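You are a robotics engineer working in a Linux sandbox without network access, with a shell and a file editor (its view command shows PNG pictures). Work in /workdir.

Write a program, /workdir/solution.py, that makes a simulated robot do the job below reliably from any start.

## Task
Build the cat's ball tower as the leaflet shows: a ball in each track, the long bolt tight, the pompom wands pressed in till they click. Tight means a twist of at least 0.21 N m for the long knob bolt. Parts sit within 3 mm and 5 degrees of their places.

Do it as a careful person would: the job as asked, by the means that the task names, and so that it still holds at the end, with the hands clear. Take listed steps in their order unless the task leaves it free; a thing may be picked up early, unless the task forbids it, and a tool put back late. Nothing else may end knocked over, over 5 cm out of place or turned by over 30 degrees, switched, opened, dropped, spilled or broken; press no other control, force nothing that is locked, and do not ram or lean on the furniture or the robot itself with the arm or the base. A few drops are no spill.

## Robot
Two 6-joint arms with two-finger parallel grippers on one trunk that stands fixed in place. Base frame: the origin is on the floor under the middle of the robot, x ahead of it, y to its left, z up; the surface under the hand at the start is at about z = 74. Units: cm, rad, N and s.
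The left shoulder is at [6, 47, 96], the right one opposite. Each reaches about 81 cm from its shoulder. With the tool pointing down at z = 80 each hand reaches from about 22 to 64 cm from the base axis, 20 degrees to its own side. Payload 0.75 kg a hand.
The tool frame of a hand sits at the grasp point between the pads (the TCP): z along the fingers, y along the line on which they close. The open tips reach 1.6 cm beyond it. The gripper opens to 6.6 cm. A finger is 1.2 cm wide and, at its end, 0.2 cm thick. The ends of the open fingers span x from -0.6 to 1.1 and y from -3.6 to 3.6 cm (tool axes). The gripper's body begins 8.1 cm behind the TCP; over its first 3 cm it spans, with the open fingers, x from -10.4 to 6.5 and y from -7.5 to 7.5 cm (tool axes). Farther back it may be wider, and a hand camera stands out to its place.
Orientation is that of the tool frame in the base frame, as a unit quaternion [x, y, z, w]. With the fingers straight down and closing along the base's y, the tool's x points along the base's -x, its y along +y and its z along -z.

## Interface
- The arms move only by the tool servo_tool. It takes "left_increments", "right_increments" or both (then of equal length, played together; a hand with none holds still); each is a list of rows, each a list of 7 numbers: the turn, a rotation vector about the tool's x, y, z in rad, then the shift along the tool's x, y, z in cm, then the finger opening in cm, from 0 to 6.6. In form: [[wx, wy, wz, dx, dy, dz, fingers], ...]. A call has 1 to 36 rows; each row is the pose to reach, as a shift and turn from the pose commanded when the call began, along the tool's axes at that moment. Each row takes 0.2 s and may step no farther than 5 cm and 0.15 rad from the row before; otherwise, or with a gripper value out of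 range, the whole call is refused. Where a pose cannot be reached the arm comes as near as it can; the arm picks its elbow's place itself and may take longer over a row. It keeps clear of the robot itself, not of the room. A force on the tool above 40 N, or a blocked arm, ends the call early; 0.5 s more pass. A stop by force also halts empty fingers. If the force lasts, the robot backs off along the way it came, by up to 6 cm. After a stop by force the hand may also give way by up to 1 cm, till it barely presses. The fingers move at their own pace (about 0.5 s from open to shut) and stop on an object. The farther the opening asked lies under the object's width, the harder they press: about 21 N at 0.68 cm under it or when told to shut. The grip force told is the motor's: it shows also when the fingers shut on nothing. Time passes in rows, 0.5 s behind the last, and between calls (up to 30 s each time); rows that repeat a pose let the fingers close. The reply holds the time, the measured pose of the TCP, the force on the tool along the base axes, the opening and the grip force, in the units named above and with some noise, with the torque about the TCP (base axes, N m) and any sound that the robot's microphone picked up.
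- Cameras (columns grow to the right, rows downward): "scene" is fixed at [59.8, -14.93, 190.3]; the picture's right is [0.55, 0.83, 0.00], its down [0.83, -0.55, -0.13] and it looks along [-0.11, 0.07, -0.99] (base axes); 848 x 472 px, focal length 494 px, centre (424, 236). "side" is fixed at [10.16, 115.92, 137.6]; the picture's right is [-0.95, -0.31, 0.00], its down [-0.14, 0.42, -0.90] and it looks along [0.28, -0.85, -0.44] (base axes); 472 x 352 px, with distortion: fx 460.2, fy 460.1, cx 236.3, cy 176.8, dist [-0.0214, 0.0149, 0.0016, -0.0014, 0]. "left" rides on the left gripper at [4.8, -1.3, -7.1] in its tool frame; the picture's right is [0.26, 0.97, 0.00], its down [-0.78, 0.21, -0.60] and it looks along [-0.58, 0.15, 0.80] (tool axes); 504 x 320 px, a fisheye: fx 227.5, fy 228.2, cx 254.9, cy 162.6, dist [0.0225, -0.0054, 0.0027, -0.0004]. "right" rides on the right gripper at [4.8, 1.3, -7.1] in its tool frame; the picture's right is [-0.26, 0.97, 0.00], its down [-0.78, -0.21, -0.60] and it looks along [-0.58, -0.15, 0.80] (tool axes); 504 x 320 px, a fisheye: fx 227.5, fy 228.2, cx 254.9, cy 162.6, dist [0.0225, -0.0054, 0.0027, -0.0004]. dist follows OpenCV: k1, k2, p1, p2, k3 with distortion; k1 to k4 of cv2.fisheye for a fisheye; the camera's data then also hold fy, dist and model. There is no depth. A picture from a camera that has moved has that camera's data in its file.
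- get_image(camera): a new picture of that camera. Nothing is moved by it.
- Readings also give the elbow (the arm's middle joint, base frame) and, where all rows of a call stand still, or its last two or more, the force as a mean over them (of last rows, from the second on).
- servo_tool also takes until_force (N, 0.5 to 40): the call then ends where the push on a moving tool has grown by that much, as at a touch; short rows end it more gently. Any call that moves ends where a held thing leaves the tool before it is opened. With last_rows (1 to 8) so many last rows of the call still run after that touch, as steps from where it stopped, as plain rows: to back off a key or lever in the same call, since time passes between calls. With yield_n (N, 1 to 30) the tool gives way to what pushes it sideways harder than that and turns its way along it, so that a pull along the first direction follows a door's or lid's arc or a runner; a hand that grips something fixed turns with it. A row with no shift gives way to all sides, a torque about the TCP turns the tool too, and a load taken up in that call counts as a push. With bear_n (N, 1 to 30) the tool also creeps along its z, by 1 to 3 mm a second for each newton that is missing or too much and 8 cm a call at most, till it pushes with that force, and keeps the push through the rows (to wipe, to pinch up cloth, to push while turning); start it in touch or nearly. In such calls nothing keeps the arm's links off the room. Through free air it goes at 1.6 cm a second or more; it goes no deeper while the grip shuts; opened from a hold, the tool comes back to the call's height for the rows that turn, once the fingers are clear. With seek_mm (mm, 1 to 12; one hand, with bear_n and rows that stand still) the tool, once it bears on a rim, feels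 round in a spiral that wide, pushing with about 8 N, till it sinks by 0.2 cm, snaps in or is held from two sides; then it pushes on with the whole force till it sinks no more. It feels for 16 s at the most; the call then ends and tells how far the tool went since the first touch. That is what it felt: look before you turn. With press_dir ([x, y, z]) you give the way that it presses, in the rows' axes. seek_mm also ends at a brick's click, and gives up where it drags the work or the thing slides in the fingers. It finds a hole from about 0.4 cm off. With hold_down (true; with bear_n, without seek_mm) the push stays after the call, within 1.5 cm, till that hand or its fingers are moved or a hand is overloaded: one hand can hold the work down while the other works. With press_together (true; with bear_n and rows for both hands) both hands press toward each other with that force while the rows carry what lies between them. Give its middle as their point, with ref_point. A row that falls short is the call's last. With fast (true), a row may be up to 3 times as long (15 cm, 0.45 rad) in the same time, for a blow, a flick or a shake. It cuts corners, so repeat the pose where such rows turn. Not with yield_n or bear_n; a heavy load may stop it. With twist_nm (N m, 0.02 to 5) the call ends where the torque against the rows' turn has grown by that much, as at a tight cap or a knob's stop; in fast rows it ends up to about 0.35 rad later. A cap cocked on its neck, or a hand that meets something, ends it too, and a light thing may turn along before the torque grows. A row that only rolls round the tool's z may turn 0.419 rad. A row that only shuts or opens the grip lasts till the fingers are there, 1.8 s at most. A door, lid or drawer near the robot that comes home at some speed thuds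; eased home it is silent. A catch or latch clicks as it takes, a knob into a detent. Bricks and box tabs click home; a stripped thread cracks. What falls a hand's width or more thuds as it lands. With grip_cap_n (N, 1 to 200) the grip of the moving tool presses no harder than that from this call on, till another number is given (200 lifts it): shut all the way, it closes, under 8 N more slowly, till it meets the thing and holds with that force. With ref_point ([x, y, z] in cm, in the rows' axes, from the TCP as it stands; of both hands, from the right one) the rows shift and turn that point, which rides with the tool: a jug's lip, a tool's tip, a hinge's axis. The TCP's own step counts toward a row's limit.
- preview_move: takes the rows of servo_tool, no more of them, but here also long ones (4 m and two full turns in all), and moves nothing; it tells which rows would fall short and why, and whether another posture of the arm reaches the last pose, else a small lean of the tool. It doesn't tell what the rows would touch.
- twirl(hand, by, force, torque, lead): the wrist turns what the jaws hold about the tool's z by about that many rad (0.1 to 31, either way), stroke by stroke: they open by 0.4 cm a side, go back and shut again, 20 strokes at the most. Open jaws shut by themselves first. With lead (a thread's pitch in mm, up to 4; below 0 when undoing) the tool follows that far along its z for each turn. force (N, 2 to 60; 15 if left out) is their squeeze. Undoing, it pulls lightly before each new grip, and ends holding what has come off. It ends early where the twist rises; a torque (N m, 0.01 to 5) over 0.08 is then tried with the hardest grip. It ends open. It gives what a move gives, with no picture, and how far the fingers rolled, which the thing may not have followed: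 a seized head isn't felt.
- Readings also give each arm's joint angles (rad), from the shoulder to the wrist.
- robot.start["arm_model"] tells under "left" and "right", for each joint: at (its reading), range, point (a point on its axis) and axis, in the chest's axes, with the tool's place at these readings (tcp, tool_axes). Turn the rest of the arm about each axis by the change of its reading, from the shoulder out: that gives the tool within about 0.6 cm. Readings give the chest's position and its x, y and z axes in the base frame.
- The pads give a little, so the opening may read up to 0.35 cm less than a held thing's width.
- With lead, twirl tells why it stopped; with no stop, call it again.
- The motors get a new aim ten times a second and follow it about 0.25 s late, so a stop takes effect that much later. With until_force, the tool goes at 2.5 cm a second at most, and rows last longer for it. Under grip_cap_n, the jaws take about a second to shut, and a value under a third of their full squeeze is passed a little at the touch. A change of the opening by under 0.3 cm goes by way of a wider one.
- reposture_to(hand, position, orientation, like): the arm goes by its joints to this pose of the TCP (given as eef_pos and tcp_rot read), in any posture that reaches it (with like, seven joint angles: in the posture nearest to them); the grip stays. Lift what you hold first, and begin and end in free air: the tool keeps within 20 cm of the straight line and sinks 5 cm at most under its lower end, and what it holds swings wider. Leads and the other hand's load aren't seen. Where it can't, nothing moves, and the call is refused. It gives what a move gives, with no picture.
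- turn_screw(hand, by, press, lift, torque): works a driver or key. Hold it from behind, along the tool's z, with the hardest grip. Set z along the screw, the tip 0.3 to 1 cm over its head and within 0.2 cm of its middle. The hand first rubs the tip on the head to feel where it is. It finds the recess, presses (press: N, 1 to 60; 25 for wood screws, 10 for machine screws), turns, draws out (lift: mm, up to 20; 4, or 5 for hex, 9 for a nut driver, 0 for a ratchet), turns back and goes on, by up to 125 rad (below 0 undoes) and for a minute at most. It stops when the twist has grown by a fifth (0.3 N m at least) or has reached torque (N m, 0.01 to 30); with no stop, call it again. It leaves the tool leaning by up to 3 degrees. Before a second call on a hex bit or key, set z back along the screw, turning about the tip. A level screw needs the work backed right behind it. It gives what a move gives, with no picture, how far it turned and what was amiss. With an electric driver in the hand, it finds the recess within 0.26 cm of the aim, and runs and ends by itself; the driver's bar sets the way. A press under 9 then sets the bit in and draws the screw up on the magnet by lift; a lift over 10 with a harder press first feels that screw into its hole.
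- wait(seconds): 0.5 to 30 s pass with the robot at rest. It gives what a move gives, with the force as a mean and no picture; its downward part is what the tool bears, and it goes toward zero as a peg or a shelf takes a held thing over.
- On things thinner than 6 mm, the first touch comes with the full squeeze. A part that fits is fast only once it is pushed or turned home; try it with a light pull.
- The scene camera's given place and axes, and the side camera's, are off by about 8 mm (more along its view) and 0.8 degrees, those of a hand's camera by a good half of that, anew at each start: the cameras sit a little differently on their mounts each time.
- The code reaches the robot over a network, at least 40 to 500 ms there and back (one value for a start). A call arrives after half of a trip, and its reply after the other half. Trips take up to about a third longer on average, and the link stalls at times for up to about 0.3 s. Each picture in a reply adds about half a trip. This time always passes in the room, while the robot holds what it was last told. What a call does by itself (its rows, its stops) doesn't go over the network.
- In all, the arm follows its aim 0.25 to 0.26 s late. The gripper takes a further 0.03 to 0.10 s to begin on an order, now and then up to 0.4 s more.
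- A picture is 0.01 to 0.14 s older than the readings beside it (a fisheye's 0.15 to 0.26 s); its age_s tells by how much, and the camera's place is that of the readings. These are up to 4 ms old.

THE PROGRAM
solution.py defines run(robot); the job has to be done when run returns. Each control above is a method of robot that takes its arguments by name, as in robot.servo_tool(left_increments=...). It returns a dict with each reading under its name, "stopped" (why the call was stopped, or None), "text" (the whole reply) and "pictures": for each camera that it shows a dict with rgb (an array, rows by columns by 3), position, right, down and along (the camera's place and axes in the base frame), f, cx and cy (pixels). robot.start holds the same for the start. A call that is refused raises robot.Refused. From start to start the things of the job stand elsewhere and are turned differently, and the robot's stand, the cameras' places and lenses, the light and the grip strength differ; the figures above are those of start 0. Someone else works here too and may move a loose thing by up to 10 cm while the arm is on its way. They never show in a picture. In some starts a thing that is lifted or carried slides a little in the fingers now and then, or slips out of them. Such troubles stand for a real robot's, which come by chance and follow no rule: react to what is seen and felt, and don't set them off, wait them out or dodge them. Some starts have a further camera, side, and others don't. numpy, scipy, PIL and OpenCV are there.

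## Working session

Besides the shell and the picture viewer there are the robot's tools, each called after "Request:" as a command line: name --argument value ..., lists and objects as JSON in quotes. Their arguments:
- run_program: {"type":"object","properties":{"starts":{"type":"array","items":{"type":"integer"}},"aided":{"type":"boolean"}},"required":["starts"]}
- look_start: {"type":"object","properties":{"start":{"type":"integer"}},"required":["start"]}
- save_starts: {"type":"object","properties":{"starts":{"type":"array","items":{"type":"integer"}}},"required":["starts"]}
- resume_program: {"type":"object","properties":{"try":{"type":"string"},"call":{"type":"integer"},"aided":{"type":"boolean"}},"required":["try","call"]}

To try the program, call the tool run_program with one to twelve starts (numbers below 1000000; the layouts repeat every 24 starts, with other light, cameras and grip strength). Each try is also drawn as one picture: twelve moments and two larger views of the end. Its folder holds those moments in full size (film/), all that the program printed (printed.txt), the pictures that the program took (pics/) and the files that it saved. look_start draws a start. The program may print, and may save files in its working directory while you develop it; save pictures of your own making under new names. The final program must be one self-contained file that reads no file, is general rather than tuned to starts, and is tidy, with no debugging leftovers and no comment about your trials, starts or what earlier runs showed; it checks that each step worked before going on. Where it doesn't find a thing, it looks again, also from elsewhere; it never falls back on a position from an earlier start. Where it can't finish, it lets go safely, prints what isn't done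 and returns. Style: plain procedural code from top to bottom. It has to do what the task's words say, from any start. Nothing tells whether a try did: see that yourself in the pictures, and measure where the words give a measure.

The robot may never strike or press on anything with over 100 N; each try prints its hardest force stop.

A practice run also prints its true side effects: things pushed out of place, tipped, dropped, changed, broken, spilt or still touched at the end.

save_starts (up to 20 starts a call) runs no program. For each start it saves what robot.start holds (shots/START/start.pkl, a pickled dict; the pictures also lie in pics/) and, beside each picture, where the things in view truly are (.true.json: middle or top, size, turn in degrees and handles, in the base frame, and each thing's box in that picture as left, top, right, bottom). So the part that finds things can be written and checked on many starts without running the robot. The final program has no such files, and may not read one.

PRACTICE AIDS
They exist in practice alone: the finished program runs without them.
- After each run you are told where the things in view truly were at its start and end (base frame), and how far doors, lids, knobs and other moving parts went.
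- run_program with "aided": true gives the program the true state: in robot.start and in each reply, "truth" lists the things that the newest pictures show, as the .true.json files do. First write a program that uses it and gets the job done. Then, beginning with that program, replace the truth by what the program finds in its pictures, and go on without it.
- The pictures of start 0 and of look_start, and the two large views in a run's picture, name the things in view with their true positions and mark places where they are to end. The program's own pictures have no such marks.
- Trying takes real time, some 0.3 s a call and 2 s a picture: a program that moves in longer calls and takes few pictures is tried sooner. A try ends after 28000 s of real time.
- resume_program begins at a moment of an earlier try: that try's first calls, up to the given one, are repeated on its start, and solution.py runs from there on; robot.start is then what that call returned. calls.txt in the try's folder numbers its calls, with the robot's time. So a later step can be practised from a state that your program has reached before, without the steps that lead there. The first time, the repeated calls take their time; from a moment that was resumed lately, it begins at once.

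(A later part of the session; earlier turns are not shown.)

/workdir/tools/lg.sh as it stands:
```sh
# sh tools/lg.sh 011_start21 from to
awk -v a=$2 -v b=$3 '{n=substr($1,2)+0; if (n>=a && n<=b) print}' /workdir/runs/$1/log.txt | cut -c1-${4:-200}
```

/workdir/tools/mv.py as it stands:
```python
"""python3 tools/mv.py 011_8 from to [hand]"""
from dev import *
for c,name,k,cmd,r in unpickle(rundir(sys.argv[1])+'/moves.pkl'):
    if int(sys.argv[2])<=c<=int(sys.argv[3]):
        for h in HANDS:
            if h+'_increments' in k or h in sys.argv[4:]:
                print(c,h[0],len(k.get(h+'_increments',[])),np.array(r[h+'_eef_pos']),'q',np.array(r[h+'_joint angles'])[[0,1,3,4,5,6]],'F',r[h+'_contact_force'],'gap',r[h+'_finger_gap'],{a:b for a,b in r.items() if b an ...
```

View /workdir/runs/019_start136/film.png

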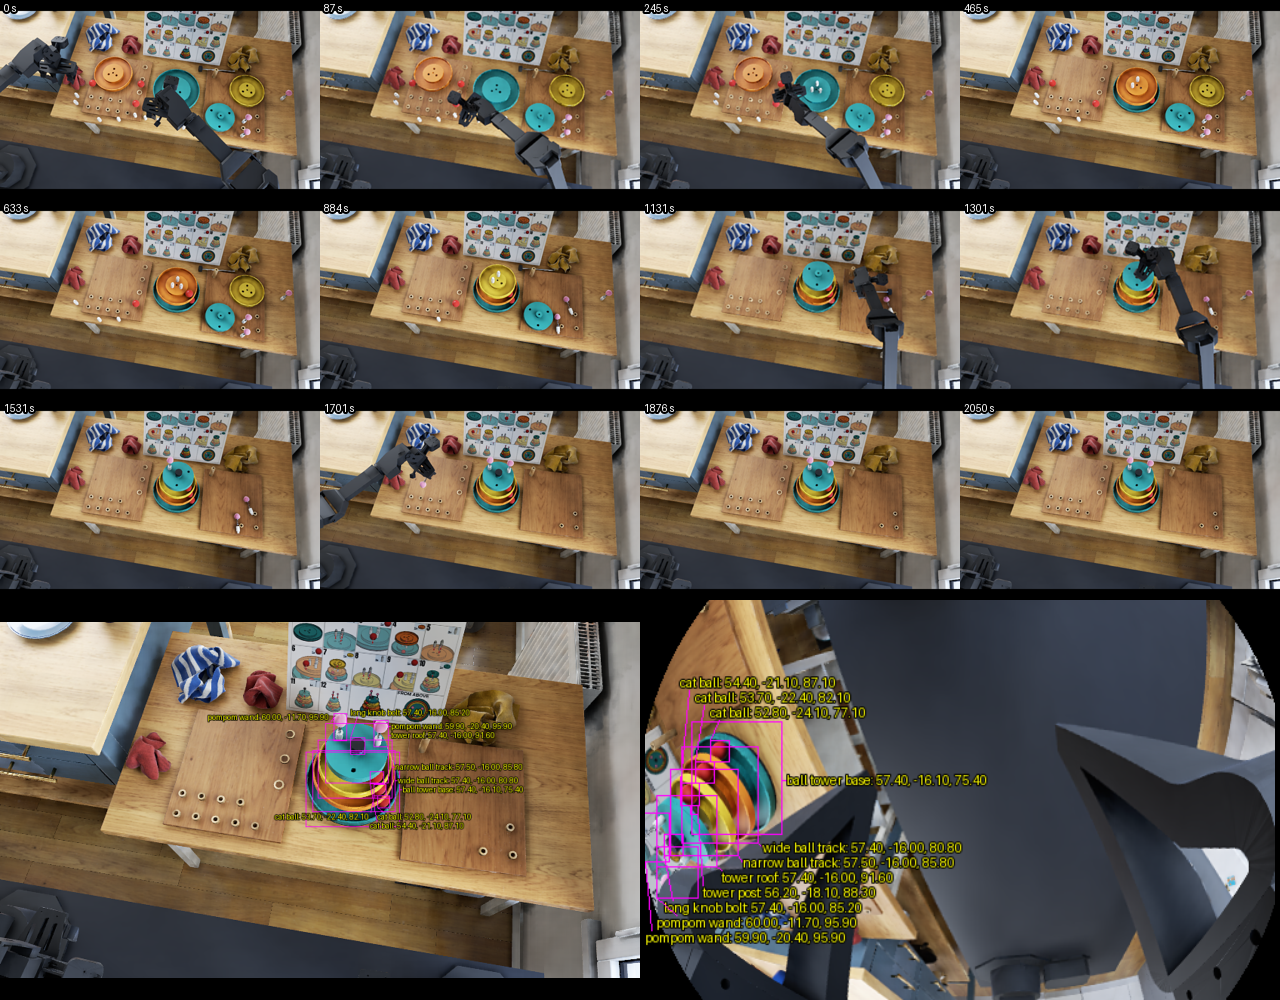

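```bash
cd /workdir && sh tools/lg.sh 019_start136 868 980 150 | grep -v "look\|survey" | head -90; python3 tools/mv.py 019_136 922 932 | cut -c1-200; python3 tools/mv.py 019_136 962 976 | cut -c1-200
```

```text
[872 1573s] lower 2.5/9.0 0.1/9.3 0.4/8.2 0.6/6.5 0.6/4.2 0.7/0.9 0.9/-0.6
[873 1573s]   fit wand q 0.77 [ 59.66 -20.16  93.37] axis [ 0.   -0.01  1.  ] [ 0.04  0.08 -0.01  0.88 -0.03  0.  ]
[873 1573s]   grip [ 0.31 -0.12  0.54] [-0.73 -0.01 -0.69]
[873 1573s]   fit tower q 0.93 [ 56.89 -15.97  76.63] axis [0. 0. 1.] [-0.03 -0.02 -0.   -0.14  0.11  0.7 ]
[873 1573s]   tilt right [1.8  3.27 0.01]
[873 1573s]    part wand foot [ 2.48 -4.36 14.68] axis [-0.16 -0.97] yaw 19.27 F [-5.9 -2.1  1.9]
[873 1573s] threaded wand 0
[874 1576s]   !! servo_tool {'heard': 'snap'}
[874 1576s]    pushed wand foot [ 2.52 -4.25 14.39] axis [-0.22 -1.46] yaw 18.74 F [-1.7  0.8  9.7]
[877 1581s] STATE 18
[879 1585s]   fit tower q 0.91 [ 57.94 -15.81  77.41] axis [-0.01  0.01  1.  ] 
[879 1585s] pick wand right [ 52.54 -53.79  75.37] 12.57 lean 60.0 z 0.7 lying
[881 1592s]   fit wand q 0.87 [ 52.22 -53.7   75.96] axis [0.88 0.47 0.06] [ 0.18  0.09  0.6  -0.4   0.58  5.56]
[881 1592s]   fit wand q 0.87 [ 52.22 -53.7   75.96] axis [0.88 0.47 0.06] [-0.32  0.09  0.6  -0.4   0.58  5.56]
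[881 1592s] cups 1 11.43 0.55
[883 1594s]   fit wand q 0.83 [ 52.37 -53.59  76.07] axis [0.88 0.47 0.05] [ 0.15  0.11  0.11 -0.05  0.08  0.37]
[883 1594s]   fit wand q 0.83 [ 52.37 -53.59  76.07] axis [0.88 0.47 0.05] [ 0.15  0.11  0.11 -0.05  0.08  0.37]
[884 1597s] trim [-0.1   0.02 -0.04 -0.42  0.18 -0.  ]
[885 1597s]   fit wand q 0.82 [ 52.58 -53.68  75.94] axis [0.88 0.48 0.06] [ 0.21 -0.09 -0.13  0.03 -0.06  0.08]
[887 1601s] trim [-0.18 -0.32 -0.31  0.04  0.18 -0.57]
[888 1602s] trim [-0.14 -0.28 -0.29  0.24  0.32 -0.16]
[889 1602s]   fit wand q 0.79 [ 52.68 -53.77  75.82] axis [0.88 0.48 0.06] [ 0.11 -0.1  -0.12  0.11 -0.2   0.19]
[889 1602s] trim [-0.03 -0.37 -0.41  0.38  0.16  0.09]
[890 1603s] trim [-0.04 -0.31 -0.39  0.52  0.09 -0.26]
[890 1603s] TROUBLE the fingers do not get to the wand 
[894 1612s]   fit tower q 0.91 [ 57.86 -15.71  77.41] axis [-0.01  0.01  1.  ] 
[894 1612s] pick wand right [ 52.44 -53.69  75.4 ] 19.42 lean 52.0 z 0.55 lying
[896 1619s]   fit wand q 0.88 [ 52.26 -53.59  76.17] axis [0.88 0.47 0.06] [ 0.07  0.35  0.76 -0.44  0.67  5.42]
[896 1619s]   fit wand q 0.88 [ 52.26 -53.59  76.17] axis [0.88 0.47 0.06] [-0.18  0.1   0.76 -0.44  0.67  5.42]
[896 1619s] cups 1 11.62 0.55
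[897 1623s] trim [-0.13 -0.    0.13 -0.59 -0.18 -0.02]
[898 1623s]   fit wand q 0.85 [ 52.59 -53.71  75.92] axis [0.87 0.48 0.07] [ 0.34 -0.11 -0.24  0.32 -0.58  0.89]
[899 1625s] trim [-0.1  -0.2  -0.3  -0.5   0.19 -0.15]
[900 1625s]   fit wand q 0.75 [ 52.69 -53.74  75.91] axis [0.88 0.47 0.05] [ 0.1  -0.03 -0.01 -0.41  0.75 -0.55]
[900 1625s] trim [ 0.   -0.24 -0.32 -0.85  0.94 -0.68]
[901 1627s] trim [-0.04 -0.08 -0.31 -0.82  1.48 -0.49]
[902 1628s] trim [-0.08 -0.04 -0.31 -0.84  1.59 -0.51]
[903 1628s] trim [-0.11  0.02 -0.28 -0.81  2.09 -0.51]
[906 1632s] gap wand 1.43
[908 1635s]   fit wand q 0.76 [ 52.48 -54.1   80.66] axis [0.91 0.42 0.04] [-0.17 -0.07  0.03 -0.4   0.94 -2.09]
[908 1635s]   grip [ 0.19 -0.1   0.82] [-0.84 -0.03 -0.55]
[908 1635s] meeting 12.24 [48.12  6.71 90.99]
[908 1635s] route right 119 0.12
[911 1648s]   fit wand q 0.68 [48.15  6.76 91.16] axis [-0.86 -0.05 -0.5 ] [-0.01 -0.   -0.    0.47  0.93 -0.84]
[911 1648s]   grip [ 0.18 -0.08  0.81] [-0.83 -0.02 -0.56]
[913 1652s]   fit wand q 0.73 [48.22  5.98 90.32] axis [-0.83  0.04 -0.56] [ 0.07 -0.77 -0.84  0.78 -3.97 -5.58]
[913 1652s]   fit wand q 0.73 [48.21  6.09 90.38] axis [-0.82  0.02 -0.57] [ 0.05 -0.81 -0.52  2.43 -4.31 -3.72]
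[913 1652s]   fit wand q 0.75 [48.22  5.92 90.29] axis [-0.83  0.04 -0.56] [-0.19  0.79  0.34  2.95 -3.82 -4.53]
[913 1652s]   fit wand q 0.71 [48.2   6.23 90.45] axis [-0.82  0.01 -0.57] [-0.   -2.42 -1.4   1.89 -4.69 -3.05]
[914 1655s] trim [-0.12 -0.04 -0.21  0.4   0.17  0.09]
[915 1655s]   fit wand q 0.74 [48.2   5.82 90.34] axis [-0.82  0.03 -0.57] [-0.02 -0.11  0.05 -0.05 -0.59  0.69]
[916 1657s] trim [-0.09 -0.09 -0.28  0.26  0.48  0.13]
[917 1657s]   fit wand q 0.75 [48.18  5.75 90.3 ] axis [-0.83  0.04 -0.56] [-0.02 -0.07 -0.03  0.07  0.51 -0.98]
[918 1660s] trim [-0.22  0.04 -0.14  0.21  0.31 -0.2 ]
[919 1660s]   fit wand q 0.69 [48.13  5.71 90.29] axis [-0.82  0.04 -0.56] [-0.04 -0.04 -0.02 -0.03 -0.14  0.56]
[919 1660s] trim [-0.26  0.01 -0.15  0.19  0.08  0.39]
[920 1661s] trim [ 0.04  0.02  0.05 -0.28 -0.99  0.47]
[922 1664s] gap wand 1.43
[925 1667s]   fit wand q 0.68 [47.99  5.7  90.08] axis [-0.82  0.01 -0.57] [-0.03  0.03 -0.   -0.67 -1.54  0.96]
[925 1667s]   grip [-0.05 -0.07 -0.86] [0.84 0.02 0.54]
[925 1667s] meeting 9.79 [44.04  6.84 95.36]
[925 1667s] route left 119 4.93
[925 1667s] route left 119 0.85
[928 1682s]   fit wand q 0.72 [44.12  7.18 95.33] axis [ 0.62 -0.73  0.29] [-0.02  0.07  0.03 -0.05 -0.14 -0.24]
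[928 1682s]   grip [-0.05 -0.12 -0.81] [0.84 0.   0.54]
[928 1682s] route right 119 0.64
[929 1684s]   !! servo_tool {'stopped': 'stopped in row 5 (right hand): the arm was blocked (hand on the other arm); the commanded pose is now the mea
[929 1684s] TROUBLE the arm was stopped on its way 
[934 1701s]   fit tower q 0.91 [ 57.78 -15.66  77.4 ] axis [-0.01  0.01  1.  ] 
[934 1701s] set down 0.99 [60.34 21.28 76.43]
[938 1715s] route left 119 0.24
[940 1722s]   fit tower q 0.91 [ 57.77 -15.66  77.41] axis [-0.01  0.01  1.  ] 
[940 1722s] pick wand left [62.07 20.17 75.38] 7.83 lean 108.0 z -0.9 lying
[942 1728s]   fit wand q 0.79 [60.13 19.62 75.78] axis [ 0.09 -0.99  0.06] [-0.18  0.46  0.39  0.3   0.02  0.17]
[942 1728s]   fit wand q 0.79 [60.13 19.62 75.78] axis [ 0.09 -0.99  0.06] [-1.93 -0.54  0.39  0.3   0.02  0.17]
[942 1728s] cups 0 7.39 -0.9
[943 1731s] trim [-0.15 -0.15 -0.25  0.38  0.05 -0.05]
[944 1731s]   fit wand q 0.83 [60.23 19.43 75.74] axis [ 0.09 -0.99  0.06] [ 0.1  -0.19 -0.03  0.32  0.03 -0.11]
[945 1733s] trim [-0.2   0.01 -0.11  0.37  0.27  0.06]
[946 1733s]   fit wand q 0.79 [60.28 19.24 75.69] axis [ 0.08 -0.99  0.07] [ 0.05 -0.19 -0.05 -0.65 -0.06 -0.07]
[946 1733s] trim [-0.15 -0.18 -0.17 -0.29  0.22 -0.06]
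[947 1735s] trim [-0.12  0.08 -0.22 -0.37  0.29 -0.03]
[948 1736s] trim [ 0.11  0.06  0.12 -0.59 -0.26  0.16]
[949 1737s] trim [ 0.04  0.08  0.1  -0.66 -0.36  0.1 ]
[951 1739s] gap wand 1.43
[953 1742s]   fit wand q 0.8 [60.41 19.18 80.98] axis [ 0.09 -0.99  0.07] [ 0.01 -0.06  0.05 -0.18  0.05  0.83]
[953 1742s]   grip [-0.14 -0.01 -0.9 ] [-0.96  0.01  0.29]
[953 1742s] meeting 10.81 [42.94  5.47 87.78]
[955 1746s]   fit wand q 0.83 [43.29  5.67 87.91] axis [-0.61 -0.78  0.12] [-0.   -0.03 -0.01 -0.26  0.25  0.27]
[955 1746s]   grip [-0.12  0.01 -0.93] [-0.96  0.01  0.29]
922 l 2 [49.25  6.37 91.29] q [ 0.48  0.81  1.08  1.02  1.25 -0.63] F [5.1, -1.0, 2.5] gap 1.43 {}
923 r 2 [46.14  6.32 90.64] q [ 1.12  0.81  1.27 -1.6   0.7  -0.96] F [-1.1, -3.3, 2.7] gap 2.53 {}
924 r 7 [41.97  4.65 92.81] q [ 1.18  0.67  1.46 -1.62  0.76 -0.89] F [5.9, 12.6, -4.5] gap 2.53 {}
926 l 36 [ 44.74   7.51 111.86] q [0.6  0.35 1.08 0.6  1.24 1.6 ] F [12.9, -9.1, 4.7] gap 1.43 {}
927 l 20 [43.28  8.71 95.39] q [0.56 0.34 1.82 1.41 0.71 1.86] F [2.8, -0.2, 4.1] gap 1.43 {}
929 r 36 [41.94  4.41 95.22] q [ 1.18  0.63  1.37 -1.34  0.79 -1.25] F [1.8, 6.7, 1.4] gap 6.54 {'stopped': 'stopped in row 5 (right hand): the arm was blocked (hand on the other arm); the commanded p
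930 r 7 [38.65  3.21 97.51] q [ 1.23  0.52  1.49 -1.34  0.82 -1.22] F [5.3, 13.4, -2.8] gap 6.56 {}
931 l 7 [ 43.27   8.64 100.64] q [0.55 0.25 1.78 1.32 0.74 2.02] F [-1.2, -1.0, -6.1] gap 1.43 {}
932 r 18 [  2.87 -24.09 105.88] q [ 1.76 -0.39  1.97 -0.07  1.62  0.05] F [-1.0, 8.2, 3.7] gap 6.56 {}
963 r 5 [42.9   4.19 88.26] q [0.82 0.71 1.66 2.43 0.65 1.77] F [-6.9, -8.4, 3.7] gap 3.37 {}
965 r 2 [42.96  4.24 88.19] q [0.82 0.71 1.66 2.44 0.65 1.76] F [-5.7, -6.1, 3.4] gap 2.06 {}
966 r 2 [42.99  4.25 88.27] q [0.82 0.71 1.66 2.43 0.65 1.78] F [-5.4, -6.9, 3.5] gap 1.14 {}
967 r 2 [42.98  4.28 88.26] q [0.82 0.72 1.66 2.43 0.65 1.77] F [-1.2, -4.0, 3.0] gap 3.15 {}
968 r 2 [43.    4.28 88.23] q [0.82 0.72 1.66 2.43 0.65 1.77] F [-2.3, -3.7, 4.0] gap 3.94 {}
969 r 7 [41.94  0.57 89.5 ] q [0.78 0.61 1.82 2.43 0.73 1.73] F [6.9, 8.5, -5.9] gap 3.94 {}
970 l 7 [43.54  6.81 93.23] q [ 0.69  0.49  1.38  0.44  0.97 -1.8 ] F [-0.8, -0.5, -5.8] gap 1.43 {}
971 r 36 [30.67  4.73 96.26] q [0.9  0.47 1.85 2.12 0.84 1.5 ] F [-4.7, -7.2, 2.0] gap 3.94 {'stopped': 'stopped in row 8 (left hand): the held thing left the tool; the commanded pose is now the measu
972 r 2 [30.93  4.69 96.01] q [0.9  0.47 1.85 2.13 0.84 1.5 ] F [-6.7, -6.6, 2.0] gap 4.74 {'heard': 'thud'}
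973 r 7 [31.56  0.73 96.04] q [0.83 0.41 1.97 2.12 0.91 1.48] F [6.3, 7.8, -5.1] gap 4.74 {}
974 l 7 [43.45  6.76 97.46] q [ 0.7   0.46  1.29  0.4   1.08 -1.74] F [-2.1, 1.1, -5.6] gap 0.0 {}
975 l 2 [43.45  6.76 97.53] q [ 0.7   0.46  1.29  0.4   1.08 -1.74] F [6.0, -4.7, -2.1] gap 0.8 {}
976 r 2 [31.52  0.6  96.09] q [0.83 0.41 1.98 2.11 0.91 1.48] F [2.4, 4.2, -5.2] gap 5.54 {}
```

```bash
cd /workdir && cat src/b_arm.py
```

```text
# ---------------------------------------------------------------- arms

UPPER_ARM, FOREARM, HAND_LENGTH, SHOULDER_ZERO = 30.594, 30.0, 19.98, 1.375
LOWEST = np.array([-2.25, -1.15, 0.3, -2.55, 0.08, -3.02])
HIGHEST = np.array([2.25, 1.218, 2.75, 2.55, 2.17, 3.02])
RESERVE = np.array([0.09, 0.003, 0.08, 0.09, 0.05, 0.09])
SOFTNESS = np.array([4.0, 4.0, 5.0, 10.0, 8.0, 10.0]) / 1000
PINCH = np.array([0.25, 0.0, 1.1])
# Cross-sections of a finger: z, least x, greatest x, inner y, outer y.
FINGER = np.array([(1.6, -0.25, 0.75, 0.0, 0.2), (-0.5, -1.0, 1.2, 0.2, 1.1), (-2.8, -1.83, 1.66, 0.43, 2.1),
                   (-3.7, -2.15, 1.9, 0.5, 2.4), (-4.6, -2.5, 2.7, 0.55, 2.6), (-5.6, -2.8, 3.05, 0.6, 2.7),
                   (-6.4, -2.8, 3.0, 0.6, 2.8), (-8.0, -2.8, 2.7, 0.6, 3.2)])
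# Spheres (x, y, z, radius) round the rest of the hand.
PALM = np.array([(0, y, -9.8, 2.5) for y in (-5.3, -2.7, 0, 2.7, 5.3)]
                + [(x, y, -9.0, 1.0) for x in (-1.4, 1.4) for y in (-6.8, 6.8)]
                + [(5.4, y, -8.1, 1.4) for y in (-1.3, 1.3)] + [(-8.8, y, -11.9, 3.0) for y in (-0.7, 0.7)]
                + [(-0.5, 0, -12, 3.7), (0, 0, -16, 3.5), (0, 0, -20, 4.0)])
# An arm's tilt turns its tool's orientation as read into the one it really has; all poses here are the real ones.
ARMS = {hand: {"tilt": np.eye(3)} for hand in HANDS}
SOUNDS = []


class Trouble(Exception):
    """A step did not work out."""


# A picture with nothing of use in it can also leave the sums without a result.
MISHAPS = (Trouble, ValueError, IndexError, ArithmeticError, cv2.error)


def other(hand):
    return "left" if hand == "right" else "right"


def tool_pose(hand, q):
    waist = rot_z(q[0])
    forearm = waist @ rot_y(q[1] + q[2] - np.pi / 2)
    R = forearm @ rot_x(q[3]) @ rot_y(q[4]) @ rot_x(q[5]) @ rot_y(np.pi / 2)
    upper = waist @ rot_y(q[1] - SHOULDER_ZERO)
    reach = UPPER_ARM * upper[:, 0] + FOREARM * forearm[:, 0] + HAND_LENGTH * R[:, 2]
    return pose(ARMS[hand]["shoulder"] + reach, ARMS[hand]["tilt"] @ R)


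def joints(hand, T):
    """Joint angles for one pose or many; beyond its reach the arm is stretched."""
    R = ARMS[hand]["tilt"].T @ T[..., :3, :3]
    wrist = T[..., :3, 3] - HAND_LENGTH * R[..., 2] - ARMS[hand]["shoulder"]
    waist = np.arctan2(wrist[..., 1], wrist[..., 0])
    rise = np.arcsin(wrist[..., 2] / length(wrist))
    d = np.clip(length(wrist), 5, 60.45)
    above = np.arccos((UPPER_ARM ** 2 + d * d - FOREARM ** 2) / (2 * UPPER_ARM * d))
    dip = np.arccos((FOREARM ** 2 + d * d - UPPER_ARM ** 2) / (2 * FOREARM * d)) - rise
    out = level(waist)
    x = out * np.cos(dip)[..., None] - UP * np.sin(dip)[..., None]
    z = out * np.sin(dip)[..., None] + UP * np.cos(dip)[..., None]
    W = np.stack([x, level(waist + np.pi / 2), z], -2) @ R
    shoulder = SHOULDER_ZERO - rise - above
    return np.stack([waist, shoulder, np.pi / 2 - shoulder + dip, np.arctan2(W[..., 1, 2], -W[..., 2, 2]),
                     np.arccos(np.clip(W[..., 0, 2], -1, 1)), np.arctan2(W[..., 0, 1], -W[..., 0, 0])], -1)


def slack(hand, T):
    """The least angle by which the joints stay inside their working range; below zero out of reach."""
    q = joints(hand, T)
    return (np.minimum(q - LOWEST, HIGHEST - q) - RESERVE).min(-1)


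def strain(hand, T):
    """A cost for joints near their limits and for a wrist that is nearly straight; infinite out of reach."""
    margin, bend = slack(hand, T), joints(hand, T)[..., 4]
    return np.where(margin > 0, 80 * np.maximum(0.3 - margin, 0) ** 2 + 30 * np.maximum(0.62 - bend, 0) ** 2, np.inf)


def jacobian_at(hand, q):
    T = tool_pose(hand, q)
    return np.array([step_to(T, tool_pose(hand, q + d)) for d in np.eye(6) * 1e-4]).T / 1e-4


def friction(hand, q):
    """By how much each joint's command has to lead it: the middle and the half width of the band in which it sticks."""
    out = max(length((apply(tool_pose(hand, q), [0, 0, -14]) - ARMS[hand]["shoulder"])[:2]) - 31, -8)
    return (np.array([0, -0.65 * out, 1, 0, -2, 0]) / 1000, np.array([3.5, 15 + 0.32 * out, 6, 3, 4, 3]) / 1000)


def listen(reply):
    if reply.get("heard"):
        SOUNDS.append(str(reply["heard"]))
    return reply


def take_readings(reply):
    for hand, arm in ARMS.items():
        arm["tool"] = pose(reply[hand + "_eef_pos"], arm["tilt"] @ Rotation.from_quat(reply[hand + "_tcp_rot"]).as_matrix())
        arm["gap"] = reply[hand + "_finger_gap"]
        arm["force"] = np.array(reply[hand + "_contact_force"])
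        arm["torque"] = np.array(reply[hand + "_wrist_torque"])
    return listen(reply)


def set_up_arms(robot):
    take_readings(robot.start)
    for hand, arm in ARMS.items():
        shoulder = np.add(robot.start["arm_model"][hand]["point"][1], robot.start["chest position"])
        arm.update(shoulder=shoulder, command=arm["tool"], opening=6.6, drift=np.zeros(6), play=np.zeros(6), trust=0.5, load=None)
        arm["eye"] = camera(robot.start["pictures"][hand])
        arm["eye"]["T"] = arm["mount"] = find_mount(arm["eye"], hand, arm["gap"])
        cover_fingers(arm["eye"], np.eye(4), 6.6)


def forget_command(hand):
    """After a call that ends by itself the command lies near the tool; the next free move tells the rest."""
    ARMS[hand].update(command=ARMS[hand]["tool"], trust=0.0)


def resting(hand):
    """Whether something bears the tool up with more force than the joints' friction can feign."""
    return ARMS[hand]["force"][2] > 17


def row(hand, T):
    arm = ARMS[hand]
    step, axes = step_to(arm["command"], T), arm["command"][:3, :3].T
    return [float(value) for value in (*axes @ step[3:], *axes @ arm["tilt"] @ step[:3], arm["opening"])]


def send(robot, hand, commands, **options):
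    """Plays commanded poses, one a row. Gives the last reply."""
    arm = ARMS[hand]
    rows = [arm["command"]]
    for T in commands:
        start, step = rows[-1], step_to(rows[-1], T)
        count = int(max(length(step[:3]) / 4.9, length(step[3:]) / 0.147)) + 1
        rows += [nudged(start, step * (k + 1) / count) for k in range(count)]
    for first in range(1, len(rows), 36):
        part = rows[first:first + 36]
        try:
            reply = take_readings(robot.servo_tool(**{hand + "_increments": [row(hand, T) for T in part]}, **options))
        except robot.Refused as refusal:
            raise Trouble(f"a move was refused: {refusal}")
        arm["command"] = part[-1]
        short = any("out of reach" in name for name in reply)
        if reply["stopped"] or short:
            forget_command(hand)
            break
    if arm["load"] and arm["gap"] < 0.4 * WIDTHS[arm["load"]["kind"]] - 0.06:
        arm["load"]["state"], arm["load"] = "loose", None
        raise Trouble("a part slipped out of the fingers")
    if short or reply["stopped"] and not options:
        raise Trouble("the arm was stopped on its way")
    return reply


def follow(robot, hand, path, push=None, rest=1, free=True, **options):
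    """Takes the joints along a path, one entry a row, leading each by its friction and by a wanted push (N)."""
    arm = ARMS[hand]
    start = joints(hand, arm["tool"])
    middle, band = friction(hand, start)
    state = np.clip((joints(hand, arm["command"]) - start - arm["drift"] - middle) / band, -1, 1)
    path = np.array([start] + list(path))
    commands = []
    for k in range(1, len(path)):
        state = np.clip(state + (path[min(k + 1, len(path) - 1)] - path[k - 1]) / 0.001, -1, 1)
        middle, band = friction(hand, path[k])
        q = path[k] + middle + band * state + arm["drift"]
        if push is not None:
            q = q + SOFTNESS * (jacobian_at(hand, path[k])[:3].T @ push[k - 1]) / 100
        commands.append(tool_pose(hand, np.clip(q, LOWEST, HIGHEST)))
    arm["play"] = state
    reply = send(robot, hand, commands + commands[-1:] * rest, **options)
    if free and not reply["stopped"] and not resting(hand):
        miss = np.clip(path[-1] - joints(hand, arm["tool"]), -0.04, 0.04)
        arm["drift"] = np.clip(arm["drift"] + (1 - arm["trust"]) * miss * (np.abs(state) > 0.9), -0.06, 0.06)
        arm["trust"] = 0.5
    return reply


def paced(hand, path, speed):
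    """Picks rows from a finely divided joint path so that the tool starts and stops gently."""
    poses = [tool_pose(hand, q) for q in path]
    steps = np.array([step_to(a, b) for a, b in zip(poses, poses[1:])])
    cost = np.max([length(steps[:, :3]), length(steps[:, 3:]) * 32, np.abs(np.diff(path, axis=0)).max(1) * 26], 0)
    along = np.r_[0, np.cumsum(cost + 1e-6)]
    count = 1
    while True:
        k = np.arange(count)
        strides = np.minimum(speed * np.minimum(0.3 + 0.5 * k, 0.15 + 0.35 * k[::-1]), speed)
        if strides.sum() >= along[-1]:
            break
        count += 1
    marks = np.cumsum(strides) * along[-1] / strides.sum()
    return np.array([np.interp(marks, along, joint) for joint in np.transpose(path)]).T


def line(A, B, count):
    step = step_to(A, B)
    return np.array([nudged(A, step * share) for share in np.linspace(0, 1, count)])


def glide(robot, hand, goal, speed=2.5, **options):
    """A straight move; speed in cm a row."""
    return follow(robot, hand, paced(hand, joints(hand, line(ARMS[hand]["tool"], goal, 16)), speed), **options)


def miss_at(hand, goal, point):
    """The shift and turn that a point riding with the tool still has to make."""
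    return step_to(ARMS[hand]["tool"] @ pose(point), goal @ pose(point))


def inch(robot, hand, miss, point):
    """One small step, made mostly by the joints that need not turn back for it."""
    arm = ARMS[hand]
    q = joints(hand, arm["tool"])
    jacobian = jacobian_at(hand, q)
    jacobian[:3] += np.cross(jacobian[3:].T, arm["tool"][:3, :3] @ point).T
    weight = np.array([30, 30, 12, 45, 45, 60])
    reluctance = np.array([150, 60, 100, 40, 40, 20]) + np.array([225, 900, 150, 60, 60, 30]) * [1 - arm["play"], 1 + arm["play"]]
    system = np.vstack([np.hstack([jacobian, -jacobian]) * weight[:, None], np.diag(reluctance.ravel())])
    step = np.subtract(*nnls(system, np.r_[miss * weight, np.zeros(12)])[0].reshape(2, 6))
    play = np.where(np.abs(step) > 0.0006, np.sign(step), arm["play"])
    step = np.clip(step, -0.03, 0.03) + 0.6 * friction(hand, q)[1] * (play - arm["play"])
    arm["play"] = play
    send(robot, hand, [tool_pose(hand, np.clip(joints(hand, arm["command"]) + step, LOWEST, HIGHEST))])


def trim(robot, hand, goal, point=PINCH, within=0.1):
    for _ in range(4):
        miss = miss_at(hand, goal, point)
        note("trim", miss * [1, 1, 1, 57, 57, 57])  # dev
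        if length(miss * [1, 1, 0.6, 0, 0, 2]) < within or ARMS[hand]["force"][2] > 12 and miss[2] < 0:
            break
        inch(robot, hand, miss, point)


def settle(robot, hand, goal, point=PINCH, within=0.1, speed=1.5):
    """A straight move that ends exactly."""
    for _ in range(2):
        glide(robot, hand, goal, speed)
        if length(miss_at(hand, goal, point)[:3]) < 0.5 or resting(hand):
            break
    trim(robot, hand, goal, point, within)


def adjust(robot, hand, goal, point=PINCH, within=0.12):
    """Like settle, but by small steps alone where the tool is nearly there."""
    far = length(miss_at(hand, goal, point) * [1, 1, 1, 12, 12, 12]) > 0.6
    (settle if far else trim)(robot, hand, goal, point, within)


def relax(robot, hand, kept=0.0):
    """Eases the push off the tool where it stands, but for this share of it."""
    arm = ARMS[hand]
    q = joints(hand, arm["tool"])
    limp = q + friction(hand, q)[0] + arm["drift"]
    push = joints(hand, arm["command"]) - limp
    send(robot, hand, [tool_pose(hand, limp + share * push) for share in np.linspace(1, kept, 5)[1:]])


def stretched(hand, T, most):
    """The pose, leant outward about the finger ends as little as it takes to keep the shoulder off its stop."""
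    point = apply(T, PINCH)
    axis = level(bearing(point - ARMS[hand]["shoulder"]) - np.pi / 2)
    poses = np.array([pinching(point, rot(lean * axis) @ T[:3, :3]) for lean in np.linspace(0, most, 25)])
    return poses[np.maximum(joints(hand, poses)[:, 1], HIGHEST[1] - 0.003).argmin()]


def touch_down(robot, hand, way):
    """Goes on along the fingers, this far at most, until they rest on the table."""
    arm, start = ARMS[hand], ARMS[hand]["tool"]
    for depth in np.arange(0.6, way, 0.3):
        goal = stretched(hand, drawn_back(start, -depth), 15 * DEG)
        if joints(hand, goal)[1] > HIGHEST[1]:
            break
        follow(robot, hand, [np.clip(joints(hand, goal), LOWEST, HIGHEST)], free=False)
        note("touch", depth, miss_at(hand, goal, PINCH)[:3], arm["force"])  # dev
        if arm["force"][2] > 11 and miss_at(hand, goal, PINCH)[2] < -0.3:
            return relax(robot, hand)


def fingers(robot, hand, opening, **options):
    ARMS[hand]["opening"] = float(np.clip(opening, 0, 6.6))
    return send(robot, hand, [ARMS[hand]["command"]] * 2, **options)


def aim(heading, lean=0.0):
    """The tool pointing down with its camera facing the heading, the fingers swung that way by lean."""
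    return rot_z(heading) @ rot_y(-lean) @ np.diag([-1.0, 1.0, -1.0])


def hand_spheres(gap):
    """Spheres (x, y, z, radius) in the tool's frame that stand for a hand; its fingers are bare points."""
    heights = np.array([1.6, 1.1, 0.5, -0.2, -1.0, -1.9, -2.8, -3.7, -4.6, -5.6, -6.8])
    x0, x1, y0, y1 = (np.interp(-heights, -FINGER[:, 0], column) for column in FINGER.T[1:])
    points = [np.stack([x, side * (gap / 2 + y), heights, 0 * x], 1)
              for side in (-1, 1) for x in (x0, (x0 + x1) / 2, x1) for y in (y0, y1)]
    return np.vstack(points + [PALM])


def placed(T, spheres):
    """Spheres that ride on one pose or many, in the base frame."""
    centres = spheres[:, :3] @ np.swapaxes(T[..., :3, :3], -1, -2) + T[..., None, :3, 3]
    return np.concatenate([centres, np.broadcast_to(spheres[:, 3:], centres.shape[:-1] + (1,))], -1)


def link_spheres(hand, T):
    q = joints(hand, T)
    shoulder, wrist = ARMS[hand]["shoulder"], T[..., None, :3, 3] - HAND_LENGTH * T[..., None, :3, 2]
    rise = SHOULDER_ZERO - q[..., 1:2]
    elbow = (shoulder + UPPER_ARM * (level(q[..., 0]) * np.cos(rise) + UP * np.sin(rise)))[..., None, :]
    shares = np.linspace(0, 1, 7)[:-1, None]
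    centres = np.concatenate([shoulder + (elbow - shoulder) * shares, elbow + (wrist - elbow) * shares], -2)
    return np.concatenate([centres, np.full(centres.shape[:-1] + (1,), 4.3)], -1)


def pinching(point, R):
    """The tool's pose with this orientation and the middle of its finger ends on this point."""
    return pose(np.asarray(point, float) - R @ PINCH, R)


def drawn_back(T, distance):
    return T @ pose(-distance * UP)
```

```bash
cd /workdir && sh tools/lg.sh 019_start136 955 972 150 | grep -v "survey" | head -40; sh tools/lg.sh 019_start136 358 392 150 | grep -v "survey\|trim"; cat tools/show.py
```

```text
[955 1746s] look 263 left
[955 1746s]   fit wand q 0.83 [43.29  5.67 87.91] axis [-0.61 -0.78  0.12] [-0.   -0.03 -0.01 -0.26  0.25  0.27]
[955 1746s]   grip [-0.12  0.01 -0.93] [-0.96  0.01  0.29]
[958 1756s] look 264 right
[958 1756s]   fit wand q 0.64 [43.59  5.44 87.95] axis [-0.72 -0.69  0.09] [ 0.29 -0.23  0.03  1.1  -1.36 -7.64]
[958 1756s]   fit wand q 0.64 [43.59  5.44 87.95] axis [-0.72 -0.69  0.09] [ 0.25 -0.17  0.32  0.8  -1.72 -7.65]
[958 1756s]   fit wand q 0.46 [41.48  9.49 87.34] axis [-0.66 -0.74  0.11] [ 0.22  0.11  0.12 -0.06 -0.39 -3.32]
[958 1756s]   fit wand q 0.65 [41.7   6.8  87.72] axis [-0.42 -0.9   0.12] [ 0.18 -0.64  0.1   0.62  1.37 13.1 ]
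[959 1759s] trim [-0.12  0.    0.11  0.03 -0.15  0.12]
[960 1759s] look 265 right
[960 1759s]   fit wand q 0.48 [43.73  5.38 87.83] axis [-0.74 -0.66  0.11] [ 0.14 -0.06 -0.12 -1.04  1.14 -2.34]
[961 1761s] trim [ 0.06 -0.06 -0.03 -0.17 -0.25 -0.11]
[962 1761s] look 266 right
[962 1761s]   fit wand q 0.49 [43.8   5.44 87.99] axis [-0.73 -0.68  0.1 ] [ 0.07  0.05  0.16  0.52 -0.55  1.21]
[963 1763s] trim [-0.06 -0.08 -0.    0.13  0.    0.08]
[964 1763s] look 267 right
[964 1763s]   fit wand q 0.36 [43.85  5.48 88.01] axis [-0.72 -0.68  0.1 ] [ 0.06  0.05  0.02  0.12 -0.13  0.46]
[964 1763s] trim [-0.06 -0.08 -0.    0.13 -0.    0.09]
[966 1766s] gap wand 1.14
[967 1768s] TROUBLE the fingers missed the wand 
[970 1773s] route right 119 0.83
[971 1776s]   !! servo_tool {'stopped': 'stopped in row 8 (left hand): the held thing left the tool; the commanded pose is now the measured one', 'hea
[971 1776s] TROUBLE the arm was stopped on its way 
[972 1777s]   !! servo_tool {'heard': 'thud'}
[358 620s] look 107 right
[358 620s]   fit ball q 0.88 [ 53.54 -22.41  83.82] axis [-0.33 -0.7  -0.63] [-0.02 -0.02  0.03  0.    0.   -0.  ]
[358 620s]   grip [0.08 0.23 0.1 ] [0.87 0.   0.5 ]
[358 620s]   fit tower q 0.86 [ 56.95 -15.51  76.83] axis [ 0. -0.  1.] [ 0.01 -0.06  0.05  0.21  0.02 -0.15]
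[358 620s]   tilt right [1.06 1.29 0.  ]
[358 620s]    part ball foot [-3.34 -5.32  8.15] axis [-22.57 -38.22] yaw 16.78 F [-12.6  -5.7   1. ]
[363 630s] look 108 scene
[363 630s]   fit tower q 0.8 [ 56.46 -16.5   77.2 ] axis [-0.    0.01  1.  ] 
[363 630s] ball score 2.59
[363 630s] STATE 9
[364 630s] look 109 scene
[364 630s]   fit tower q 0.8 [ 56.46 -16.5   77.19] axis [-0.    0.01  1.  ] 
[364 630s] pick narrow right [ 61.46 -52.2   76.78] 0.17 lean 0.0 z -0.85 
[366 641s] look 110 right
[366 641s]   fit narrow q 0.96 [ 62.26 -50.92  76.78] axis [0.01 0.   1.  ] [ 0.81  1.28 -0.01  0.38  1.38  4.36]
[368 644s] look 111 right
[368 644s]   fit narrow q 0.13 [ 62.35 -50.93  76.95] axis [-0.01 -0.    1.  ] [ 0.09 -0.01  0.18  0.38 -0.85  0.91]
[368 644s] TROUBLE the narrow has gone from under the hand 
[373 654s] look 112 scene
[373 654s]   fit tower q 0.8 [ 57.96 -15.87  77.2 ] axis [-0.    0.01  1.  ] 
[373 654s] pick narrow right [ 62.52 -44.99  76.51] 0.12 lean 0.0 z -0.85 
[375 662s] look 113 right
[375 662s]   fit narrow q 0.95 [ 61.6  -44.55  76.82] axis [0.01 0.   1.  ] [-0.93  0.44  0.32  0.26  0.88  6.1 ]
[377 665s] look 114 right
[377 665s]   fit narrow q 0.93 [ 61.71 -44.38  76.84] axis [0.01 0.   1.  ] [ 0.12  0.17  0.02 -0.15  0.01  0.07]
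[379 667s] look 115 right
[379 667s]   fit narrow q 0.78 [ 61.73 -44.37  76.89] axis [0.01 0.   1.  ] [ 0.02  0.01  0.05 -0.02  0.49 -0.09]
[383 672s] gap narrow 0.2
[385 674s] look 116 right
[385 674s]   fit narrow q 0.92 [ 62.15 -44.55  81.65] axis [0.03 0.   1.  ] [ 0.43 -0.17 -0.03 -0.15  0.14 -2.75]
[385 674s]   grip [-4.23 -7.23 -0.94] [-0.01  0.01 -1.  ]
[385 674s] placing 0.14
[387 684s] view [-13.01  16.03  27.08]
[388 684s] look 117 left
[388 684s]   fit tower q 0.89 [ 57.52 -16.03  76.08] axis [-0.01 -0.01  1.  ] [ 0.49 -0.59 -0.72  0.84 -0.73  1.98]
[388 684s]   tilt left [-0.4   3.35 -0.02]
[390 686s] look 118 left
[390 686s]   fit tower q 0.91 [ 57.29 -16.35  76.12] axis [ 0. -0.  1.] [0.04 0.01 0.   0.   0.   0.  ]
[390 686s]   fit narrow q 0.89 [ 0.26  0.07 13.96] axis [ 0. -0.  1.] [ 0.14  0.12 -0.06  0.21  0.36 -5.45]
[390 686s]    part narrow foot [ 0.25  0.07 11.96] axis [ 0.24 -0.  ] yaw -5.65 F [2.9 1.4 2.9]
"""python3 tools/show.py cols scale run:n,n,n [run:n ...]  -> v/a.png with the fits drawn (scale<0: no overlay); crop with run:n@x,y,w,h"""
from dev import *
cols,sc=int(sys.argv[1]),float(sys.argv[2]);ims=[]
def set_built(b):
    WORLD['things']=[];WORLD['tower']=np.eye(4)
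    for k,p in b: add_to_tower(k,p)
for a in sys.argv[3:]:
    r,ns=a.split(':');ns,*crop=ns.split('@');L=looks(r);F=unpickle(rundir(r)+'/fits.pkl')
    for n in eval('['+ns+']'):
        cam=recam(L[n]);items=[]
        for m,kind,T,q,prior,built in F:
            if m==n and T is not None and sc>0:
                if kind=='tower': set_built(built);items.append((T,tower_outline))
                else: items.append((T,part_model(kind)))
        s=abs(sc);im=draw(cam,items,s,mask=False)
        if crop: x,y,w,h=[int(v*s) for v in eval(crop[0])];im=np.ascontiguousarray(im[y:y+h,x:x+w])
        if not crop and L[n]['hand'] not in HANDS and any(L[k]['hand'] in HANDS for k in eval('['+ns+']')): im=cv2.resize(im,(int(504*s),int(320*s)),interpolation=cv2.INTER_AREA)
        cv2.putText(im,f'{r}:{n}',(3,im.shape[0]-6),0,.45,(255,255,255),1);ims.append(im)
cv2.imwrite('/workdir/v/a.png',mont(ims,cols))
```

```bash
cd /workdir && python3 tools/show.py 3 1.1 019_136:263,264,265,266,267,114; cp v/a.png v/b.png; python3 tools/show.py 2 -2 019_136:109,112@480,120,330,280
```

```text
(no output)
```

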